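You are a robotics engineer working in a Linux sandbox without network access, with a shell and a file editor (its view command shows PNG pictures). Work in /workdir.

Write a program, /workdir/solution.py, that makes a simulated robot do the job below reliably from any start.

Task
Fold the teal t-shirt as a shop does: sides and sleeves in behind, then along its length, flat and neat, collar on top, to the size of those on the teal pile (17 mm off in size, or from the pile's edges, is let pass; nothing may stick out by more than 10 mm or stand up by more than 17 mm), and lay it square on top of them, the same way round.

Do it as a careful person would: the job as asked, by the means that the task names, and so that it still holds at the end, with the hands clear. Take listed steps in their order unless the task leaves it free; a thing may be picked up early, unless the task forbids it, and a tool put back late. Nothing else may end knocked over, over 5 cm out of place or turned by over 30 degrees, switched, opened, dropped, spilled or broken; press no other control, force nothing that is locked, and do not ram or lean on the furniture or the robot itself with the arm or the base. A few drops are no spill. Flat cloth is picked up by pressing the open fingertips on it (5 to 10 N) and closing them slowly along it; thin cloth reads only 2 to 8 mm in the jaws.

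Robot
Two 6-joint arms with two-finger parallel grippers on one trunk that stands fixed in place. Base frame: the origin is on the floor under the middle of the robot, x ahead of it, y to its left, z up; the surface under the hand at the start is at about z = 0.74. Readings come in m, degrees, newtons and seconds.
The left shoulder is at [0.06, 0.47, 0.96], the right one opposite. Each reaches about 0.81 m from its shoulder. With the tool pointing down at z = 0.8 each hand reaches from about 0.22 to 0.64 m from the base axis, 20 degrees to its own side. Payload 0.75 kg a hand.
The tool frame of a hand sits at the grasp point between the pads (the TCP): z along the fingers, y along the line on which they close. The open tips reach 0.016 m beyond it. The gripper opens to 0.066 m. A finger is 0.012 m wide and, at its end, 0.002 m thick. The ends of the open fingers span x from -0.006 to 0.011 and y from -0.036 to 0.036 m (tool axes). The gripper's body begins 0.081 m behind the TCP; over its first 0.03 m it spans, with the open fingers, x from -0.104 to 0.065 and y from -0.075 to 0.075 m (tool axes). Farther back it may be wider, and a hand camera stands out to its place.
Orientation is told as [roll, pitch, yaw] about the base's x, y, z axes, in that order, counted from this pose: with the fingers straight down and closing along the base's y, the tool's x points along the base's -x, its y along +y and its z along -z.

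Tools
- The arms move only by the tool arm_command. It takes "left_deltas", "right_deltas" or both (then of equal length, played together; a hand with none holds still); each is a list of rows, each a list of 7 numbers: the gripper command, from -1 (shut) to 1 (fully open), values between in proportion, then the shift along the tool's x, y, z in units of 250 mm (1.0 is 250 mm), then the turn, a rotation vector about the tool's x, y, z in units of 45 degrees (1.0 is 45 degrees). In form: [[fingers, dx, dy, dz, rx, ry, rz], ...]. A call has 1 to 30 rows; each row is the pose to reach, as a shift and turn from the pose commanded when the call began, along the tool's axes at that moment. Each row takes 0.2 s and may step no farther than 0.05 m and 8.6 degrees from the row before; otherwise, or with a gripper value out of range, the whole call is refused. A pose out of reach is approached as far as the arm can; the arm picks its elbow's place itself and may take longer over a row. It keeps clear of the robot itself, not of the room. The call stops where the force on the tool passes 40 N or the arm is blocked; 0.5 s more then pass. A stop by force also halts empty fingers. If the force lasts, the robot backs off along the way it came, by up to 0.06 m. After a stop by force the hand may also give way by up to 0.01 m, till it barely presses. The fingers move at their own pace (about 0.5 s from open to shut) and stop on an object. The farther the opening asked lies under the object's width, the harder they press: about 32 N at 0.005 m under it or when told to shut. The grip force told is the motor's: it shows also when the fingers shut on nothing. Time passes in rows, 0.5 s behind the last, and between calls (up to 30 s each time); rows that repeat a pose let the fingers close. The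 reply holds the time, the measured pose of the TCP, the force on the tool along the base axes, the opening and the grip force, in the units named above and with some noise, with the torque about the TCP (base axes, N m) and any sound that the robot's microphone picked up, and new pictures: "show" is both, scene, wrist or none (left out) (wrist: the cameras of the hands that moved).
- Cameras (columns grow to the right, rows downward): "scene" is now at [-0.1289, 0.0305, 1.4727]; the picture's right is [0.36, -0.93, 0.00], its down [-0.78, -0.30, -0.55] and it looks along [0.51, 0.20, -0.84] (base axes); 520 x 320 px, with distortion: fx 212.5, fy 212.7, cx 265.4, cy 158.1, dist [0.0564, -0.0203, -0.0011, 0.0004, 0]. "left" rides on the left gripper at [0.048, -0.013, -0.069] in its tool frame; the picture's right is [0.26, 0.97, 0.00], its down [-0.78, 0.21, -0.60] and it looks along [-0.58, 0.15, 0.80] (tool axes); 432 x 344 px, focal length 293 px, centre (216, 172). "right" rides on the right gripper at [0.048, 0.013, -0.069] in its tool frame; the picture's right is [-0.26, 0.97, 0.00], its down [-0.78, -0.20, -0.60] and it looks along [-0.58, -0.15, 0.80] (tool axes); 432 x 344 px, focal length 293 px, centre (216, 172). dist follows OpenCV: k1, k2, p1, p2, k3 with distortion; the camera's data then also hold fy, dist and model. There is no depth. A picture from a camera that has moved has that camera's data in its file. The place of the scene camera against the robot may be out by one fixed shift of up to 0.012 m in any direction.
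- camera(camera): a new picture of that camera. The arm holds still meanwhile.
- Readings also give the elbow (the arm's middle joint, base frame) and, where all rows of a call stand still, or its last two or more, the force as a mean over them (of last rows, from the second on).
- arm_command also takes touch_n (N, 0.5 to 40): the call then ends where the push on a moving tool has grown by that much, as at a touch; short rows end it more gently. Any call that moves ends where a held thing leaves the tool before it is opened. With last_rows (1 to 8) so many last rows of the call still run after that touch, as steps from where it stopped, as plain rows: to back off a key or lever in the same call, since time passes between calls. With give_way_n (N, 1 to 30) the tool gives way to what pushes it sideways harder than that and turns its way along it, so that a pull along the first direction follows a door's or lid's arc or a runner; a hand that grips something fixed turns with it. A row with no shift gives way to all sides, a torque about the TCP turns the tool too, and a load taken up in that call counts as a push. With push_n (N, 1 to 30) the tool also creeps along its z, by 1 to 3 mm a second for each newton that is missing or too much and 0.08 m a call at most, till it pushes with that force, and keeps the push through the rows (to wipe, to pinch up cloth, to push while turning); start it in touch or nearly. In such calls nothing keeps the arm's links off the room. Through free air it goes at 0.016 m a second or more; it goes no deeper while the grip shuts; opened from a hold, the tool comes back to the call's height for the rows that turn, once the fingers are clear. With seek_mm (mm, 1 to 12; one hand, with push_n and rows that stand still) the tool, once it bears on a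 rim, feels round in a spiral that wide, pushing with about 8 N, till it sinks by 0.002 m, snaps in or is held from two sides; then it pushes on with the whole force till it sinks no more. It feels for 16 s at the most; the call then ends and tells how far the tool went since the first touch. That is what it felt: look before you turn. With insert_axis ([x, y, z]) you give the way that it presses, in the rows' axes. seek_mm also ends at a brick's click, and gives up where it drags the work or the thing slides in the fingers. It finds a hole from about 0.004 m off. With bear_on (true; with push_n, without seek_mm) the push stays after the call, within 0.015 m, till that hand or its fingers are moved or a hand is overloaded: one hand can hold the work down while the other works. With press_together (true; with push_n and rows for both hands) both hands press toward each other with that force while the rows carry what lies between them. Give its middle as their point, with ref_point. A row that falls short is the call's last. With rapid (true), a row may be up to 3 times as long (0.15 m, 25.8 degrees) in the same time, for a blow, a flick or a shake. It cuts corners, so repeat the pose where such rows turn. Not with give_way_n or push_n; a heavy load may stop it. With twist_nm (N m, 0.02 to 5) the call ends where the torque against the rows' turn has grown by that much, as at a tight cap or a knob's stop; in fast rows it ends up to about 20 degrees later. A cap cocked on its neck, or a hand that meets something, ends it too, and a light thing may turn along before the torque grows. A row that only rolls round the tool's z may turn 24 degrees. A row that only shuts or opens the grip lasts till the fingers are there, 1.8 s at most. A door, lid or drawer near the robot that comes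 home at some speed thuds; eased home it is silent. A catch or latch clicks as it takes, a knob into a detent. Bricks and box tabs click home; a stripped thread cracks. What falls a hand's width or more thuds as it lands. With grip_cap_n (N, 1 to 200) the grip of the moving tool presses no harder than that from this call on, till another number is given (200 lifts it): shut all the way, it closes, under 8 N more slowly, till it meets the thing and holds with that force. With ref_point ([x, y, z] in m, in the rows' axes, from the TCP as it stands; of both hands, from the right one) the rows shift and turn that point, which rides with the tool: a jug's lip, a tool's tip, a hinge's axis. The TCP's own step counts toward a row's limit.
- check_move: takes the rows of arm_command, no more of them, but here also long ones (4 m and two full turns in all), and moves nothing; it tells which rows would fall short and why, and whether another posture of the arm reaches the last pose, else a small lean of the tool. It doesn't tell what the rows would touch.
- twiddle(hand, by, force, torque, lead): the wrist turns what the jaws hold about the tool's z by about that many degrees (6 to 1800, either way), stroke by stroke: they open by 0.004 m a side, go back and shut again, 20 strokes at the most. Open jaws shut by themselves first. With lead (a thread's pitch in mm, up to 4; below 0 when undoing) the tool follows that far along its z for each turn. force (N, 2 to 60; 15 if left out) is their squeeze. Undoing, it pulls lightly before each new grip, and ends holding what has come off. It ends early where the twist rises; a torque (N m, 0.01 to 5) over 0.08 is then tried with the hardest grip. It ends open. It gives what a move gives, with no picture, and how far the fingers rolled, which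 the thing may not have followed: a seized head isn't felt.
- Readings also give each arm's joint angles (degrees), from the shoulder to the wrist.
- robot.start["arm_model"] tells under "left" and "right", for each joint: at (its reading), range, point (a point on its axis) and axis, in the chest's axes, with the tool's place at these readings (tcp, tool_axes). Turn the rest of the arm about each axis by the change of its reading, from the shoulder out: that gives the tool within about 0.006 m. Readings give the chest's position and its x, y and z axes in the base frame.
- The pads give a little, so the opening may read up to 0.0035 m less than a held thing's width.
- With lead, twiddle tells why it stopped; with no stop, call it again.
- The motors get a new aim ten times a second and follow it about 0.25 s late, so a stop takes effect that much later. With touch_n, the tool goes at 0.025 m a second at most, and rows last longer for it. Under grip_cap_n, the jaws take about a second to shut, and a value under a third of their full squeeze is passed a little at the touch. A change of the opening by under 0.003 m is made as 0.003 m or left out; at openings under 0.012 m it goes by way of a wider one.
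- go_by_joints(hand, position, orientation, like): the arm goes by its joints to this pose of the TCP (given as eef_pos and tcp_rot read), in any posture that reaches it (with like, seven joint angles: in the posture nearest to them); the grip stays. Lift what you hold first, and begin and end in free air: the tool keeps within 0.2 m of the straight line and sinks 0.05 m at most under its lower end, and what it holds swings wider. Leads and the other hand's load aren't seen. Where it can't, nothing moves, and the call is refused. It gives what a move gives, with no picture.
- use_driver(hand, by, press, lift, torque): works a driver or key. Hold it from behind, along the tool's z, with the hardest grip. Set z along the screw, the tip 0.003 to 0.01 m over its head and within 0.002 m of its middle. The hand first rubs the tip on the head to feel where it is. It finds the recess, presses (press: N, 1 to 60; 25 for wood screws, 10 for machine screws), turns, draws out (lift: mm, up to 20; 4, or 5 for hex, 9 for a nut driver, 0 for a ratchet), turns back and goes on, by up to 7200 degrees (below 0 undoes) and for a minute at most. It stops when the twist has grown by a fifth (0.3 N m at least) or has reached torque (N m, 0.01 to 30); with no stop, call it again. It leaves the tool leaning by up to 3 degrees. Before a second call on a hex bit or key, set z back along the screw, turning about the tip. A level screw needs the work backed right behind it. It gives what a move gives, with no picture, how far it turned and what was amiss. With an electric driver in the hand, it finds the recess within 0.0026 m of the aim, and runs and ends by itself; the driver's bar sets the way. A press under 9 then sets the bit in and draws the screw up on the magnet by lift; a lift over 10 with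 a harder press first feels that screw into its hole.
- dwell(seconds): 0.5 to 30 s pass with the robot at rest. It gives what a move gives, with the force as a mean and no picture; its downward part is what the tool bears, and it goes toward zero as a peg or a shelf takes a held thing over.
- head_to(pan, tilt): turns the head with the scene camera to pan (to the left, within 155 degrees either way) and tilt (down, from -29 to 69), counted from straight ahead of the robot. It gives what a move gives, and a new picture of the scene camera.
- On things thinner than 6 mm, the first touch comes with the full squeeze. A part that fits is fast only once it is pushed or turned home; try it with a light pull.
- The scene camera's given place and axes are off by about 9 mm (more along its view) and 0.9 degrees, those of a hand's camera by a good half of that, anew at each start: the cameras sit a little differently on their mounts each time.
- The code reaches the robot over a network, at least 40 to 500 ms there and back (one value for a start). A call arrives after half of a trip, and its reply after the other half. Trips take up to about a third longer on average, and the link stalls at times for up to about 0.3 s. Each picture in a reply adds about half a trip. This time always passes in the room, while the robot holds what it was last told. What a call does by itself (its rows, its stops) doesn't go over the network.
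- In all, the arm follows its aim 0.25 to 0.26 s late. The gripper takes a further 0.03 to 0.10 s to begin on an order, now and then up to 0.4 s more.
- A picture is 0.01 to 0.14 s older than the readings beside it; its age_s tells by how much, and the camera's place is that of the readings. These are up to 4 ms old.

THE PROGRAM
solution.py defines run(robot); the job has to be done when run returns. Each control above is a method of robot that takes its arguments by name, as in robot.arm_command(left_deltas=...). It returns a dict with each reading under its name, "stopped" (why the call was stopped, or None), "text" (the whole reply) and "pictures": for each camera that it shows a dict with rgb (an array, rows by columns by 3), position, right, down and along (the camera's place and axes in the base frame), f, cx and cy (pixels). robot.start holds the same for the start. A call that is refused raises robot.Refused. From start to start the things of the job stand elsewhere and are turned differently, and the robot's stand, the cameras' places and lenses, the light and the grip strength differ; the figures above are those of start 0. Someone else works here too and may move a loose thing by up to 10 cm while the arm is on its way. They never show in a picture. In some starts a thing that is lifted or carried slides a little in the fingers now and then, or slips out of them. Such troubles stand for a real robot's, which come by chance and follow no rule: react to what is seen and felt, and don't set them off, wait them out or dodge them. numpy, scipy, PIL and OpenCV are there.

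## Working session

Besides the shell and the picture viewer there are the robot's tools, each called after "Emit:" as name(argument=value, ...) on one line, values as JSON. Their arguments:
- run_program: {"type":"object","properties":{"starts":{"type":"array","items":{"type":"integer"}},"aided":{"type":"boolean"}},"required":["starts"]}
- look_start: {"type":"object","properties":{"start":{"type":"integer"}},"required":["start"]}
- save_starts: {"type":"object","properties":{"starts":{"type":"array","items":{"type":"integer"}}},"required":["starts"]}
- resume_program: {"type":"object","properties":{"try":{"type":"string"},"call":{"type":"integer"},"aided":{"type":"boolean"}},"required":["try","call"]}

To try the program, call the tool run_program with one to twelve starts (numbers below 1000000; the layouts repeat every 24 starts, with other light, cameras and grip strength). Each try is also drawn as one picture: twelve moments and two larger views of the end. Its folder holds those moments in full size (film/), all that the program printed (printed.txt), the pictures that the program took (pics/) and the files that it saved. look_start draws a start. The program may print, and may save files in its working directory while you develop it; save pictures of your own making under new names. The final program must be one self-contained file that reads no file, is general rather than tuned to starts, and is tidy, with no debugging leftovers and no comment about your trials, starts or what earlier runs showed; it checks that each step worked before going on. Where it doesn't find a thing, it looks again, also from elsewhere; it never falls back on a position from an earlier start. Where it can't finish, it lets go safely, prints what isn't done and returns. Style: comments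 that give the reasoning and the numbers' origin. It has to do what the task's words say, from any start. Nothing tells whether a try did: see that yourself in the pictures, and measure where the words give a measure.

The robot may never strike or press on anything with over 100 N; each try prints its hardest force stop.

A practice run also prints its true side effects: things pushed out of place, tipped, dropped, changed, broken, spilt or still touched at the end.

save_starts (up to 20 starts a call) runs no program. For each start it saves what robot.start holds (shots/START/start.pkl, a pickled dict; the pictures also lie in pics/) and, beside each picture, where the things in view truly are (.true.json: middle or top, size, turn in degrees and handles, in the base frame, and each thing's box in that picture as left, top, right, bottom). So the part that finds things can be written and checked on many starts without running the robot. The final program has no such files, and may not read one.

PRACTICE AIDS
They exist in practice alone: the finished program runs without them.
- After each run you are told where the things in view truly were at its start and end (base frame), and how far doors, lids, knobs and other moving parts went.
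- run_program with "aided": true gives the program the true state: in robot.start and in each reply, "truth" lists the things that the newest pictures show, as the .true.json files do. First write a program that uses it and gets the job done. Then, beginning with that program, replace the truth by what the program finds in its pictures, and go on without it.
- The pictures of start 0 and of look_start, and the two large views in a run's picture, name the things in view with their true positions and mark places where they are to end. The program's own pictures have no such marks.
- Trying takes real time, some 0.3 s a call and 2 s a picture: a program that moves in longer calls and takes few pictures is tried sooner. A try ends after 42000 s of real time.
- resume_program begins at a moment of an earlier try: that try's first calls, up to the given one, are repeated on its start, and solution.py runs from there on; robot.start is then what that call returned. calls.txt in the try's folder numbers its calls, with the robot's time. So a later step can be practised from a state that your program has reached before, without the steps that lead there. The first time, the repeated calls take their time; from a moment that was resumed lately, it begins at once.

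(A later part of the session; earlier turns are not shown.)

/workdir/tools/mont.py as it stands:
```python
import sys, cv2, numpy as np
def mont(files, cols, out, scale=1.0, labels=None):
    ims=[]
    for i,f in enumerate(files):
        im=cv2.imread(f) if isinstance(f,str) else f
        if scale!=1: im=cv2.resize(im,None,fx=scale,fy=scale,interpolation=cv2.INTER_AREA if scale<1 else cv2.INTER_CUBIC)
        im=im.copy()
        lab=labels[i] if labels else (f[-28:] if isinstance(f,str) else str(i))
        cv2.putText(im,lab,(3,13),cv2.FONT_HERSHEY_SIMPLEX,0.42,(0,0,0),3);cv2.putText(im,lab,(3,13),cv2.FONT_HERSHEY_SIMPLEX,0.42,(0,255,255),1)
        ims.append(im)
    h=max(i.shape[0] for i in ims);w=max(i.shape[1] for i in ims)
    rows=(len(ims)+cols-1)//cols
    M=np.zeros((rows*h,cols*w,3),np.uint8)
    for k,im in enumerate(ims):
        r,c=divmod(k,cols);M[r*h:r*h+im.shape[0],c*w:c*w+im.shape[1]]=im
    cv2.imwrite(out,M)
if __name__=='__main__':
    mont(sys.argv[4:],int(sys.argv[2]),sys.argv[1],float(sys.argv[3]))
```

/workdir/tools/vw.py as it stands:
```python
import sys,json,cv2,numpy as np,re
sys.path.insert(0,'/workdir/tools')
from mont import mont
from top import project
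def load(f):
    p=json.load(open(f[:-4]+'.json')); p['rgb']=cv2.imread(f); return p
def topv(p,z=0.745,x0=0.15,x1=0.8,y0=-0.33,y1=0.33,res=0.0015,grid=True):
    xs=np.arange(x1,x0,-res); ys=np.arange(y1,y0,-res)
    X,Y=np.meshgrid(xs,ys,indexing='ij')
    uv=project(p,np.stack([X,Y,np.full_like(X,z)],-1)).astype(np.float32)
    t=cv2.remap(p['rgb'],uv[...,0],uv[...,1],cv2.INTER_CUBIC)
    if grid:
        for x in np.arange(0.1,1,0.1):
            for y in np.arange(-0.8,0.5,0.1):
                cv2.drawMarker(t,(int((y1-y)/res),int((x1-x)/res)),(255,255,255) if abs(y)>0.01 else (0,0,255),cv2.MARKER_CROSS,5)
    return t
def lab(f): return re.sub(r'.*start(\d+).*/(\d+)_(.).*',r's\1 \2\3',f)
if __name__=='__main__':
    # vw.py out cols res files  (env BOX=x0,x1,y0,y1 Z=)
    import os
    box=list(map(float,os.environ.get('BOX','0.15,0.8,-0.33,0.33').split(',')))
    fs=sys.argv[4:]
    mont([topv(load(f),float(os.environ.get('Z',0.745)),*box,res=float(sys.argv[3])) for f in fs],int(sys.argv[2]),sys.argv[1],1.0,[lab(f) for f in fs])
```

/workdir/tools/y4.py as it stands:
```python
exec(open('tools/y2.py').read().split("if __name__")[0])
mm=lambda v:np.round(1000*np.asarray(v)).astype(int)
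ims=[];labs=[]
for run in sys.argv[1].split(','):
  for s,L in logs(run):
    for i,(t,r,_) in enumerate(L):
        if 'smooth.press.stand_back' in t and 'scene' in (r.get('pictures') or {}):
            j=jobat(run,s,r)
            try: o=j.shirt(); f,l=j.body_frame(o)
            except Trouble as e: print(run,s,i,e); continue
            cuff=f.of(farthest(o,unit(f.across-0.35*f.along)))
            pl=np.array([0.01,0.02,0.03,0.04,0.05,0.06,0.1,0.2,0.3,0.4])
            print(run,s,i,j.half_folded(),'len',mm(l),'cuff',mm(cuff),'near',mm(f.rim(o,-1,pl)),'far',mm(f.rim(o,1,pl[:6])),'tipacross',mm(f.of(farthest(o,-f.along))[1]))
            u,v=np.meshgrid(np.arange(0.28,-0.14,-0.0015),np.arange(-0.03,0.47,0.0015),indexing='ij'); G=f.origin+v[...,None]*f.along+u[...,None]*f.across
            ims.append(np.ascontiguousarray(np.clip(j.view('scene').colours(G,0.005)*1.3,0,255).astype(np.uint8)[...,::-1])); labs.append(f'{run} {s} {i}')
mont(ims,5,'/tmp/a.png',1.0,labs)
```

View /tmp/u4.png

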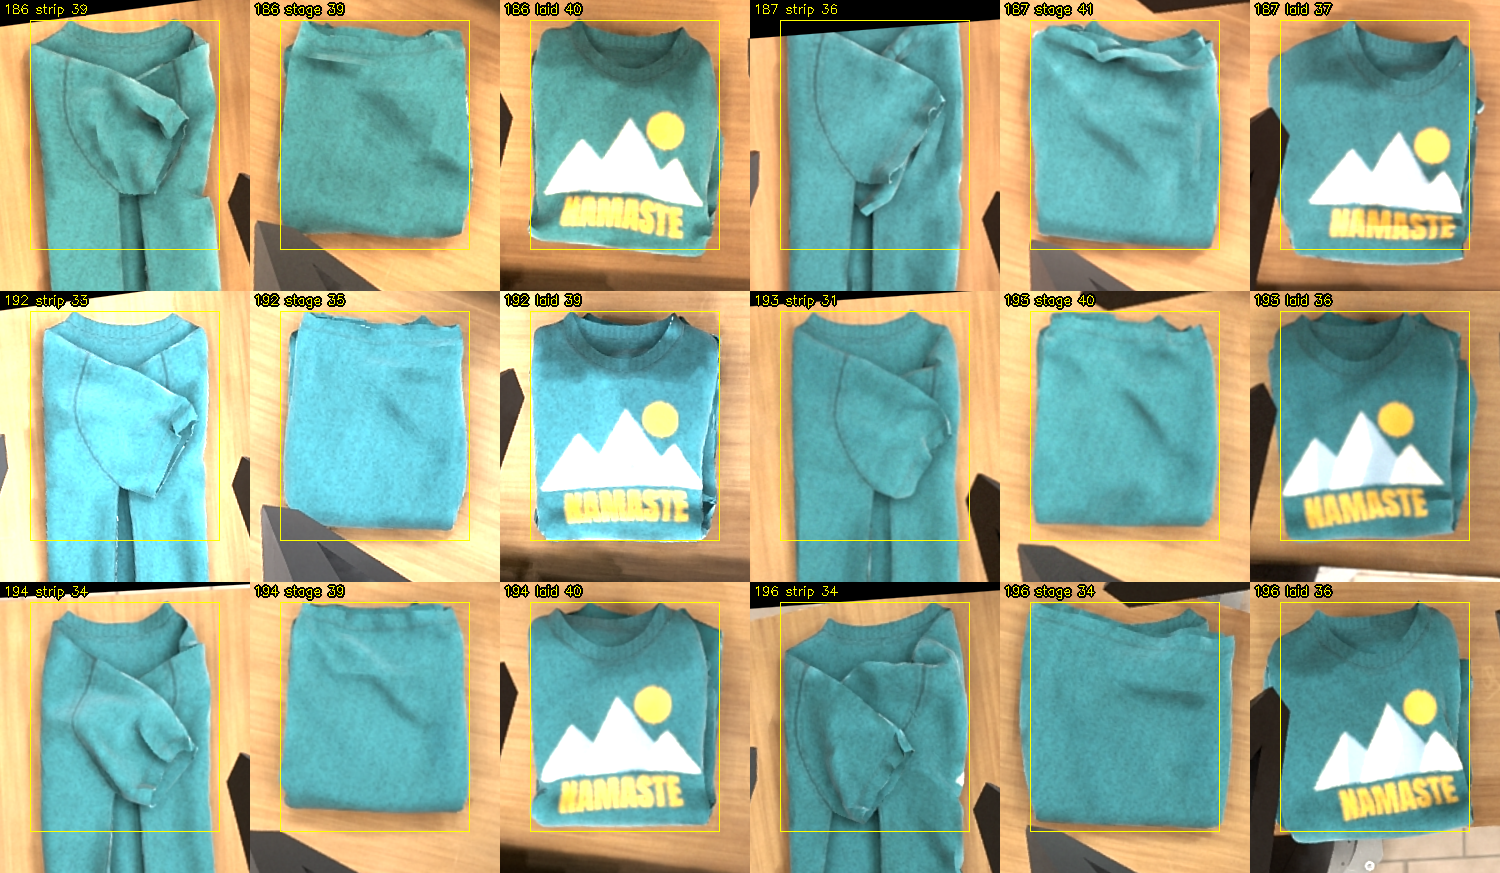

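View /tmp/b.png

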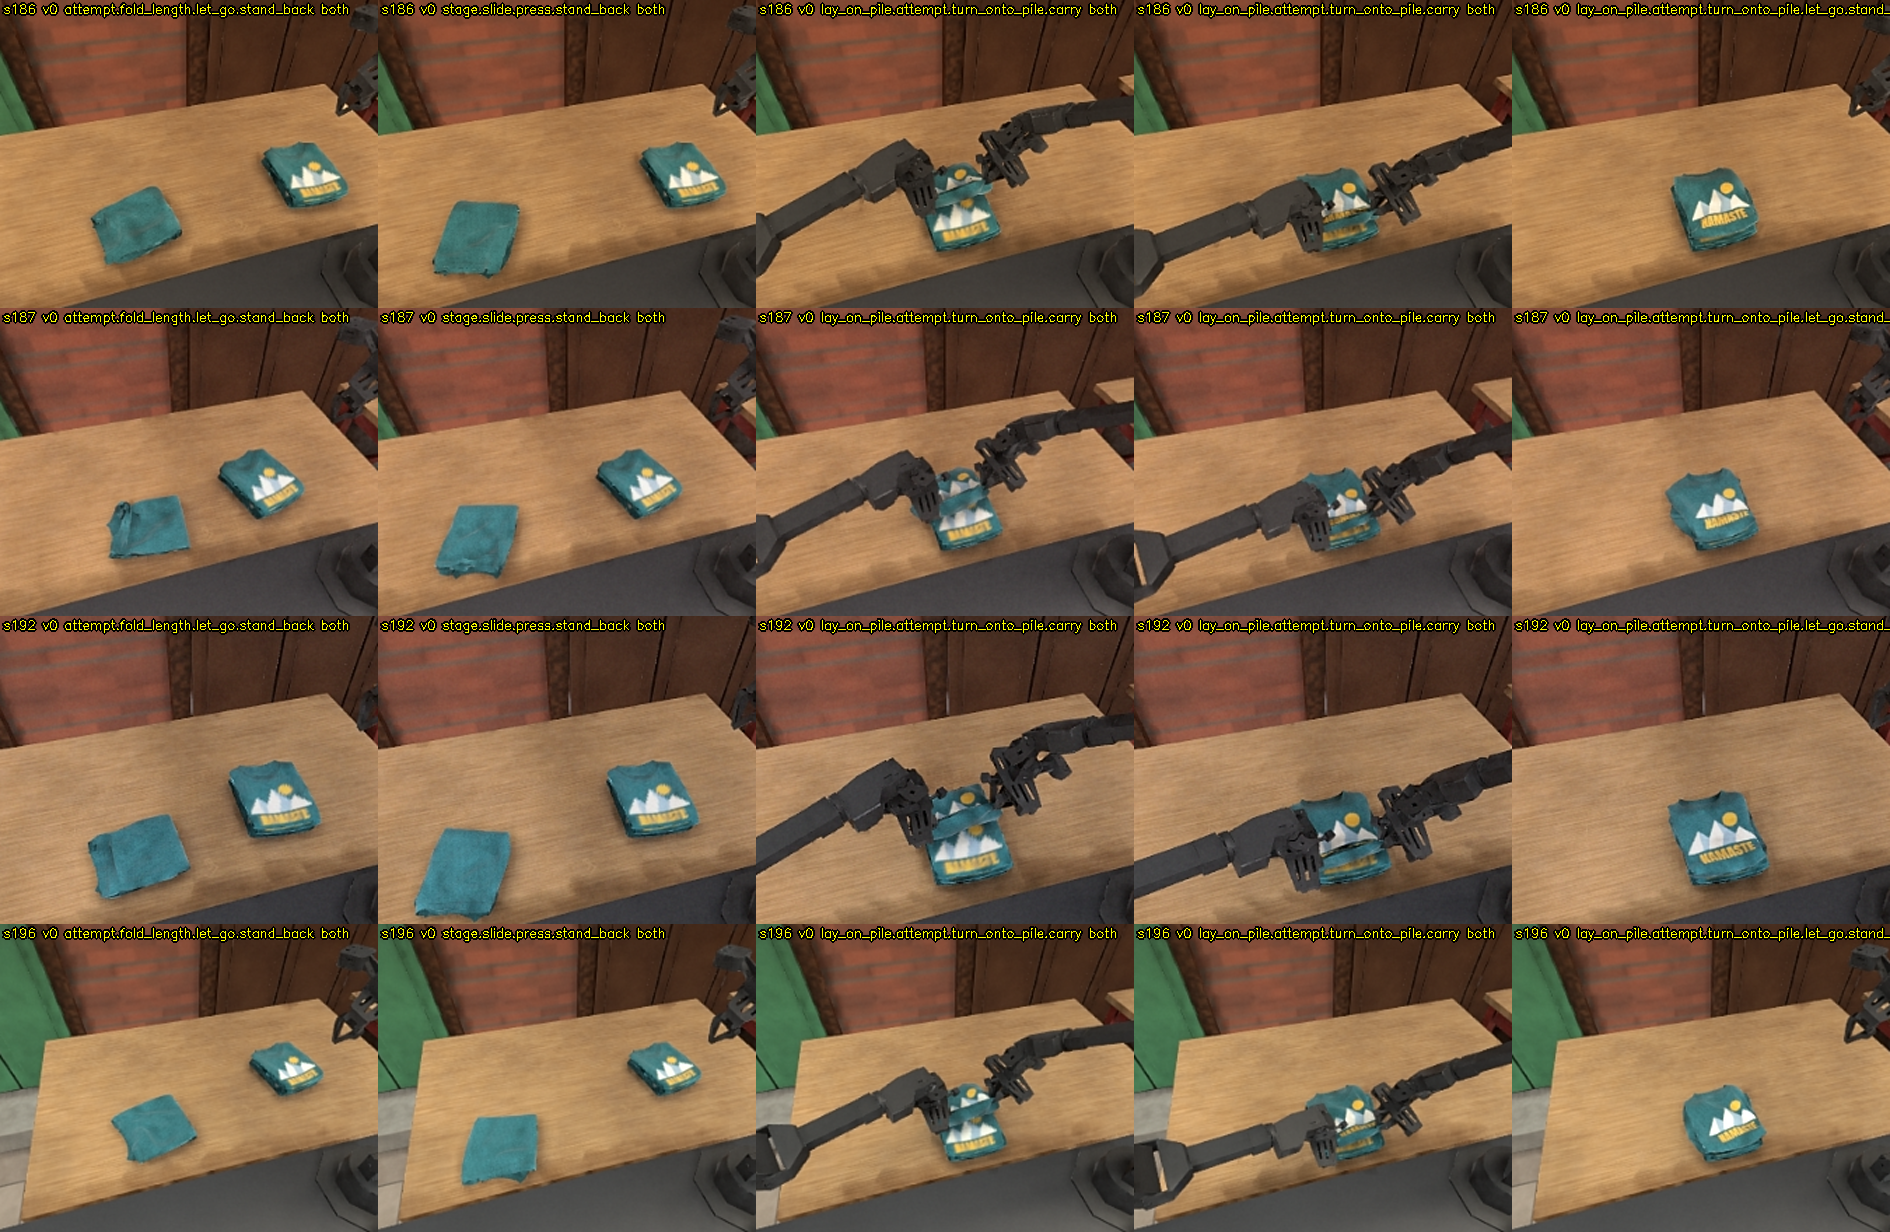

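```bash
cd /workdir; python3 tools/y4.py 084; cp /tmp/a.png /tmp/c.png;  BOX=0.15,0.72,-0.27,0.4 python3 tools/pics.py /tmp/a.png 5 1.1 084 'top:spread.let_go:-1,top:lay_crosswise:-1,top:fold_near_side.carry:-1,top:fold_near_side.let_go:-1,top:smooth.press.stand_back:-1' 185,187,196,194; sed -n '/pinch_open_side/,/smooth.press!/p' runs/084_start196/log.txt | cut -c1-200
```

```text
084 184 29 True len 440 cuff [114 242] near [63 71 72 75 75 76 78 73 76 79] far [ 90 109 131 148 167 187] tipacross 19
084 185 29 True len 439 cuff [114 246] near [58 69 75 77 78 80 79 69 69 70] far [ 82 104 127 145 171 190] tipacross 53
084 186 29 True len 444 cuff [116 238] near [62 68 73 76 76 79 77 74 79 85] far [ 85 110 128 153 172 188] tipacross 50
084 187 29 True len 439 cuff [104 241] near [57 59 60 61 62 63 64 63 47 58] far [ 82 107 130 154 175 188] tipacross 47
084 192 29 True len 443 cuff [118 251] near [68 73 74 74 75 75 74 66 71 74] far [ 80 102 127 144 162 181] tipacross -1
084 193 29 True len 440 cuff [118 250] near [60 76 78 81 81 82 84 76 78 77] far [ 83 110 130 151 169 192] tipacross 20
084 194 29 True len 440 cuff [118 240] near [52 62 68 72 74 77 81 76 78 79] far [ 90 110 132 156 172 185] tipacross 53
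084 195 29 True len 443 cuff [109 245] near [59 62 65 67 68 69 76 75 80 81] far [ 81 107 128 149 171 190] tipacross 48
084 196 39 True len 438 cuff [104 245] near [68 72 73 73 75 76 73 49 44 44] far [ 80 106 128 147 169 187] tipacross 45
084 197 29 True len 443 cuff [115 246] near [58 65 70 71 71 72 71 68 73 72] far [ 86 108 127 144 167 187] tipacross 21
084 198 29 True len 441 cuff [107 253] near [53 59 64 68 72 75 82 76 78 78] far [ 83 115 134 160 180 193] tipacross 54
084 199 29 True len 444 cuff [108 251] near [61 66 69 71 72 72 76 76 79 75] far [ 83 102 130 151 175 188] tipacross 49
[17] fold_first_side.attempt.pinch_open_side.pinch both t=48.9 real=738  
     left tip [0.2717, -0.1414, 0.77] [5.7, -17.7, -73.1] err [1, 9, -12] F [-1.5, 3.9, 1.2] gap 0.0659  
     right tip [0.5534, -0.0927, 0.7748] [-0.3, -13.0, 20.4] err [-1, -6, -7] F [-2.6, -2.4, 0.3] gap 0.0659  
     shirt [[0.598, 0.22, 0.742], [0.557, -0.101, 0.747], [0.271, -0.147, 0.745], [0.369, 0.284, 0.744]] [0.427, 0.05, 0.746] 0.774
  > corner_close_up left [0.2687, -0.1533] -> [ 0.2654 -0.1398]
  > corner_close_up right [0.568, -0.0952] -> [ 0.5613 -0.0941]
[18] fold_first_side.attempt.pinch_open_side.pinch both t=50.7 real=750  
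     left tip [0.2704, -0.1375, 0.7651] [6.0, -16.6, -73.2] err [6, 6, -10] F [0.0, -1.8, -0.3] gap 0.034  
     right tip [0.5499, -0.0855, 0.767] [-0.2, -13.7, 20.0] err [2, -4, -4] F [0.7, -0.2, 1.8] gap 0.04  
     shirt [[0.598, 0.22, 0.742], [0.557, -0.101, 0.747], [0.271, -0.147, 0.745], [0.369, 0.284, 0.744]] [0.427, 0.05, 0.746] 0.774
[19] fold_first_side.attempt.pinch_open_side.pinch both t=51.7 real=762  ["left hand out of reach, approached as far as the arm can: row 1 (row 1: the arm would meet the robot's body; short by 0.003 m
     left tip [0.2698, -0.1362, 0.7628] [6.0, -15.7, -72.9] err [10, 5, 3] F [-0.6, 6.7, 9.0] gap 0.034  
     right tip [0.5461, -0.0873, 0.7502] [-0.2, -13.7, 19.8] err [2, -5, -4] F [0.9, 0.4, 1.5] gap 0.04  
     shirt [[0.598, 0.22, 0.742], [0.557, -0.101, 0.748], [0.271, -0.147, 0.745], [0.369, 0.284, 0.744]] [0.427, 0.05, 0.746] 0.774
[20] fold_first_side.attempt.pinch_open_side.pinch! both t=55.6 real=860  
     left tip [0.2698, -0.1357, 0.763] [5.8, -15.7, -72.3] err [10, 5, 3] F [1.6, -1.7, 7.4] gap 0.0  
     right tip [0.5487, -0.0824, 0.7461] [-0.2, -14.6, 20.2] err [5, 0, -8] F [-0.1, 0.4, 8.5] gap 0.0026  
     shirt [[0.606, 0.209, 0.742], [0.553, -0.083, 0.747], [0.275, -0.156, 0.744], [0.376, 0.28, 0.744]] [0.433, 0.041, 0.746] 0.772
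[21] fold_first_side.attempt.pinch_open_side.pinch left t=57.2 real=905  
     left tip [0.2634, -0.1279, 0.7784] [5.9, -13.3, -72.7] err [-6, 8, -25] F [0.0, -1.9, -0.7] gap 0.0129  
     shirt [[0.606, 0.209, 0.742], [0.553, -0.083, 0.747], [0.275, -0.156, 0.744], [0.376, 0.28, 0.744]] [0.433, 0.041, 0.746] 0.772
[22] fold_first_side.attempt.pinch_open_side.pinch left t=58.3 real=936  
     left tip [0.2612, -0.1301, 0.7757] [8.3, -9.7, -73.7] err [-7, 5, -6] F [-1.7, 6.0, 0.3] gap 0.0659  
     shirt [[0.606, 0.209, 0.742], [0.553, -0.083, 0.747], [0.275, -0.156, 0.744], [0.376, 0.28, 0.744]] [0.433, 0.041, 0.746] 0.772
  > corner_close_up left [0.2654, -0.1398] -> [ 0.2649 -0.1468]
[23] fold_first_side.attempt.pinch_open_side.pinch left t=59.4 real=968  
     left tip [0.2651, -0.1424, 0.7653] [8.7, -13.7, -75.2] err [-8, 2, -4] F [0.7, -1.4, 7.1] gap 0.034  
     shirt [[0.606, 0.209, 0.742], [0.553, -0.083, 0.747], [0.275, -0.156, 0.744], [0.376, 0.28, 0.744]] [0.433, 0.041, 0.746] 0.772
[24] fold_first_side.attempt.pinch_open_side.pinch left t=60.4 real=997  ["left hand out of reach, approached as far as the arm can: row 1 (row 1: the arm would meet the robot's body; short by 0.004 m
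     left tip [0.2658, -0.1455, 0.7654] [8.8, -14.9, -75.4] err [-8, -4, 11] F [1.1, 0.0, 9.9] gap 0.034  
     shirt [[0.606, 0.209, 0.742], [0.553, -0.083, 0.747], [0.275, -0.156, 0.744], [0.376, 0.28, 0.744]] [0.433, 0.041, 0.746] 0.772
[25] fold_first_side.attempt.pinch_open_side.pinch! left t=63.9 real=1096  
     left tip [0.2653, -0.1435, 0.7651] [8.4, -14.6, -74.7] err [-8, -2, 10] F [-1.2, 6.2, 8.0] gap 0.0  
     shirt [[0.606, 0.209, 0.742], [0.553, -0.083, 0.747], [0.275, -0.156, 0.744], [0.376, 0.28, 0.744]] [0.433, 0.041, 0.746] 0.772
[26] fold_first_side.attempt.pinch_open_side.pinch left t=65.4 real=1134  
     left tip [0.264, -0.1337, 0.7719] [8.6, -11.7, -74.5] err [-1, 10, -33] F [0.7, 0.1, -0.9] gap 0.0129  
     shirt [[0.606, 0.209, 0.742], [0.553, -0.083, 0.747], [0.275, -0.156, 0.744], [0.376, 0.28, 0.744]] [0.433, 0.041, 0.746] 0.772
[27] fold_first_side.attempt.pinch_open_side.pinch left t=66.8 real=1163  
     left tip [0.2627, -0.1352, 0.7602] [3.5, -15.7, -73.1] err [-7, 4, -22] F [0.7, -3.1, 1.9] gap 0.0659  
     shirt [[0.606, 0.209, 0.742], [0.553, -0.083, 0.747], [0.276, -0.156, 0.744], [0.376, 0.28, 0.744]] [0.433, 0.041, 0.746] 0.772
  > corner_close_up left [0.2649, -0.1468] -> [ 0.2687 -0.1476]
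[28] fold_first_side.attempt.pinch_open_side.pinch left t=68.5 real=1199  
     left tip [0.2755, -0.1363, 0.7618] [3.7, -17.6, -72.6] err [-3, 5, -22] F [1.3, -4.6, -0.9] gap 0.034  
     shirt [[0.606, 0.209, 0.742], [0.553, -0.083, 0.747], [0.276, -0.157, 0.744], [0.376, 0.28, 0.744]] [0.433, 0.041, 0.746] 0.772
[29] fold_first_side.attempt.pinch_open_side.pinch left t=69.5 real=1219  
     left tip [0.2763, -0.1379, 0.759] [3.8, -18.5, -72.9] err [1, 4, -12] F [1.1, -1.4, 0.9] gap 0.034  
     shirt [[0.606, 0.209, 0.742], [0.553, -0.083, 0.747], [0.276, -0.157, 0.744], [0.376, 0.28, 0.744]] [0.433, 0.041, 0.746] 0.772
[30] fold_first_side.attempt.pinch_open_side.pinch! left t=73.4 real=1329  
     left tip [0.2808, -0.1494, 0.7456] [3.9, -19.7, -73.0] err [6, -8, -25] F [-1.5, 4.4, 8.6] gap 0.0026  
     shirt [[0.6, 0.205, 0.742], [0.553, -0.083, 0.747], [0.283, -0.171, 0.747], [0.377, 0.276, 0.743]] [0.428, 0.033, 0.746] 0.768
[31] fold_first_side.attempt.pinch_open_side.carry both t=76.0 real=1414  
     left tip [0.3138, 0.0289, 0.9635] [2.6, -23.4, -66.7] err [4, -1, -16] F [2.2, -2.6, -1.1] gap 0.0026  
     right tip [0.5524, -0.1358, 0.899] [13.0, -18.9, -1.0] err [-8, 4, -21] F [1.9, 3.2, 0.3] gap 0.0026  
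     shirt [[0.657, 0.068, 0.742], [0.556, -0.137, 0.898], [0.32, 0.006, 0.957], [0.456, 0.192, 0.742]] [0.464, -0.01, 0.805] 0.974
[32] fold_first_side.lay_crosswise.carry both t=79.0 real=1497  
     left tip [0.5022, 0.1426, 1.2444] [31.5, -34.1, -84.9] err [2, -4, -16] F [-1.4, -0.4, -2.3] gap 0.0026  
     right tip [0.499, -0.1232, 1.152] [41.6, 5.6, -58.0] err [-1, 3, -25] F [0.8, 0.6, -1.6] gap 0.0026  
     shirt [[0.52, -0.129, 0.858], [0.503, -0.127, 1.147], [0.515, 0.123, 1.244], [0.481, 0.171, 0.79]] [0.531, 0.138, 1.005] 1.257
[33] fold_first_side.lay_crosswise.carry both t=81.3 real=1552  
     left tip [0.6803, 0.159, 1.1806] [57.1, -37.0, -95.9] err [0, -2, -19] F [-3.3, 0.8, -1.8] gap 0.0026  
     right tip [0.6802, -0.1195, 1.1449] [62.0, -0.2, -60.2] err [0, 2, -15] F [-4.5, -1.7, -1.9] gap 0.0022  
     shirt [[0.692, -0.177, 0.857], [0.682, -0.119, 1.137], [0.692, 0.138, 1.187], [0.706, 0.124, 0.741]] [0.72, 0.155, 0.943] 1.196
[34] fold_first_side.lay_crosswise.carry both t=84.8 real=1643  
     left tip [0.2512, 0.163, 0.9216] [-0.3, 0.7, -75.3] err [1, -3, -8] F [1.8, -5.1, -0.1] gap 0.0026  
     right tip [0.274, -0.1413, 0.8601] [0.1, 0.2, -59.5] err [-1, 5, 2] F [0.3, 2.6, 0.6] gap 0.0022  
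     shirt [[0.486, -0.159, 0.742], [0.281, -0.149, 0.861], [0.268, 0.151, 0.909], [0.58, 0.149, 0.743]] [0.332, 0.224, 0.742] 0.931
[35] fold_first_side.fold_near_side.carry both t=88.0 real=1743  
     left tip [0.3903, 0.1526, 0.7497] [-0.8, 0.2, -90.7] err [-11, -6, -6] F [-2.5, -0.4, 3.4] gap 0.0026  
     right tip [0.2986, -0.1471, 0.7523] [-0.4, -0.2, -79.7] err [-7, 1, -2] F [-1.2, 0.2, 1.6] gap 0.0022  
     shirt [[0.497, -0.166, 0.742], [0.303, -0.154, 0.753], [0.386, 0.14, 0.742], [0.579, 0.149, 0.742]] [0.338, 0.226, 0.742] 0.778
[36] fold_first_side.fold_near_side.let_go.stand_back both t=93.2 real=1840  
     left tip [0.3006, 0.4491, 1.107] [-0.8, -23.7, -20.1] err [1, -1, -13] F [-0.3, -1.0, -1.6] gap 0.0659  
     right tip [0.2976, -0.45, 1.1107] [0.4, -23.6, 19.3] err [-2, 0, -9] F [0.0, -1.0, -1.7] gap 0.0659  
     shirt [[0.495, -0.165, 0.742], [0.307, -0.132, 0.76], [0.396, 0.153, 0.745], [0.579, 0.149, 0.742]] [0.334, 0.228, 0.742] 0.778
  > body_frame -> F(0.356,0.239,-92.0) 0.4004
[37] fold_first_side.smooth.press both t=96.5 real=1848  
     left tip [0.3632, 0.1857, 0.7506] [-0.2, 0.2, -49.5] err [-1, 2, -3] F [0.1, -0.6, 0.4] gap 0.0  
     right tip [0.3541, -0.1032, 0.7536] [0.0, 0.5, 49.9] err [0, -2, 0] F [0.4, 1.0, 1.3] gap 0.0  
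     shirt [[0.495, -0.165, 0.742], [0.307, -0.132, 0.76], [0.396, 0.153, 0.745], [0.579, 0.149, 0.742]] [0.334, 0.228, 0.742] 0.776
[38] fold_first_side.smooth.press! both t=101.1 real=1978  
```

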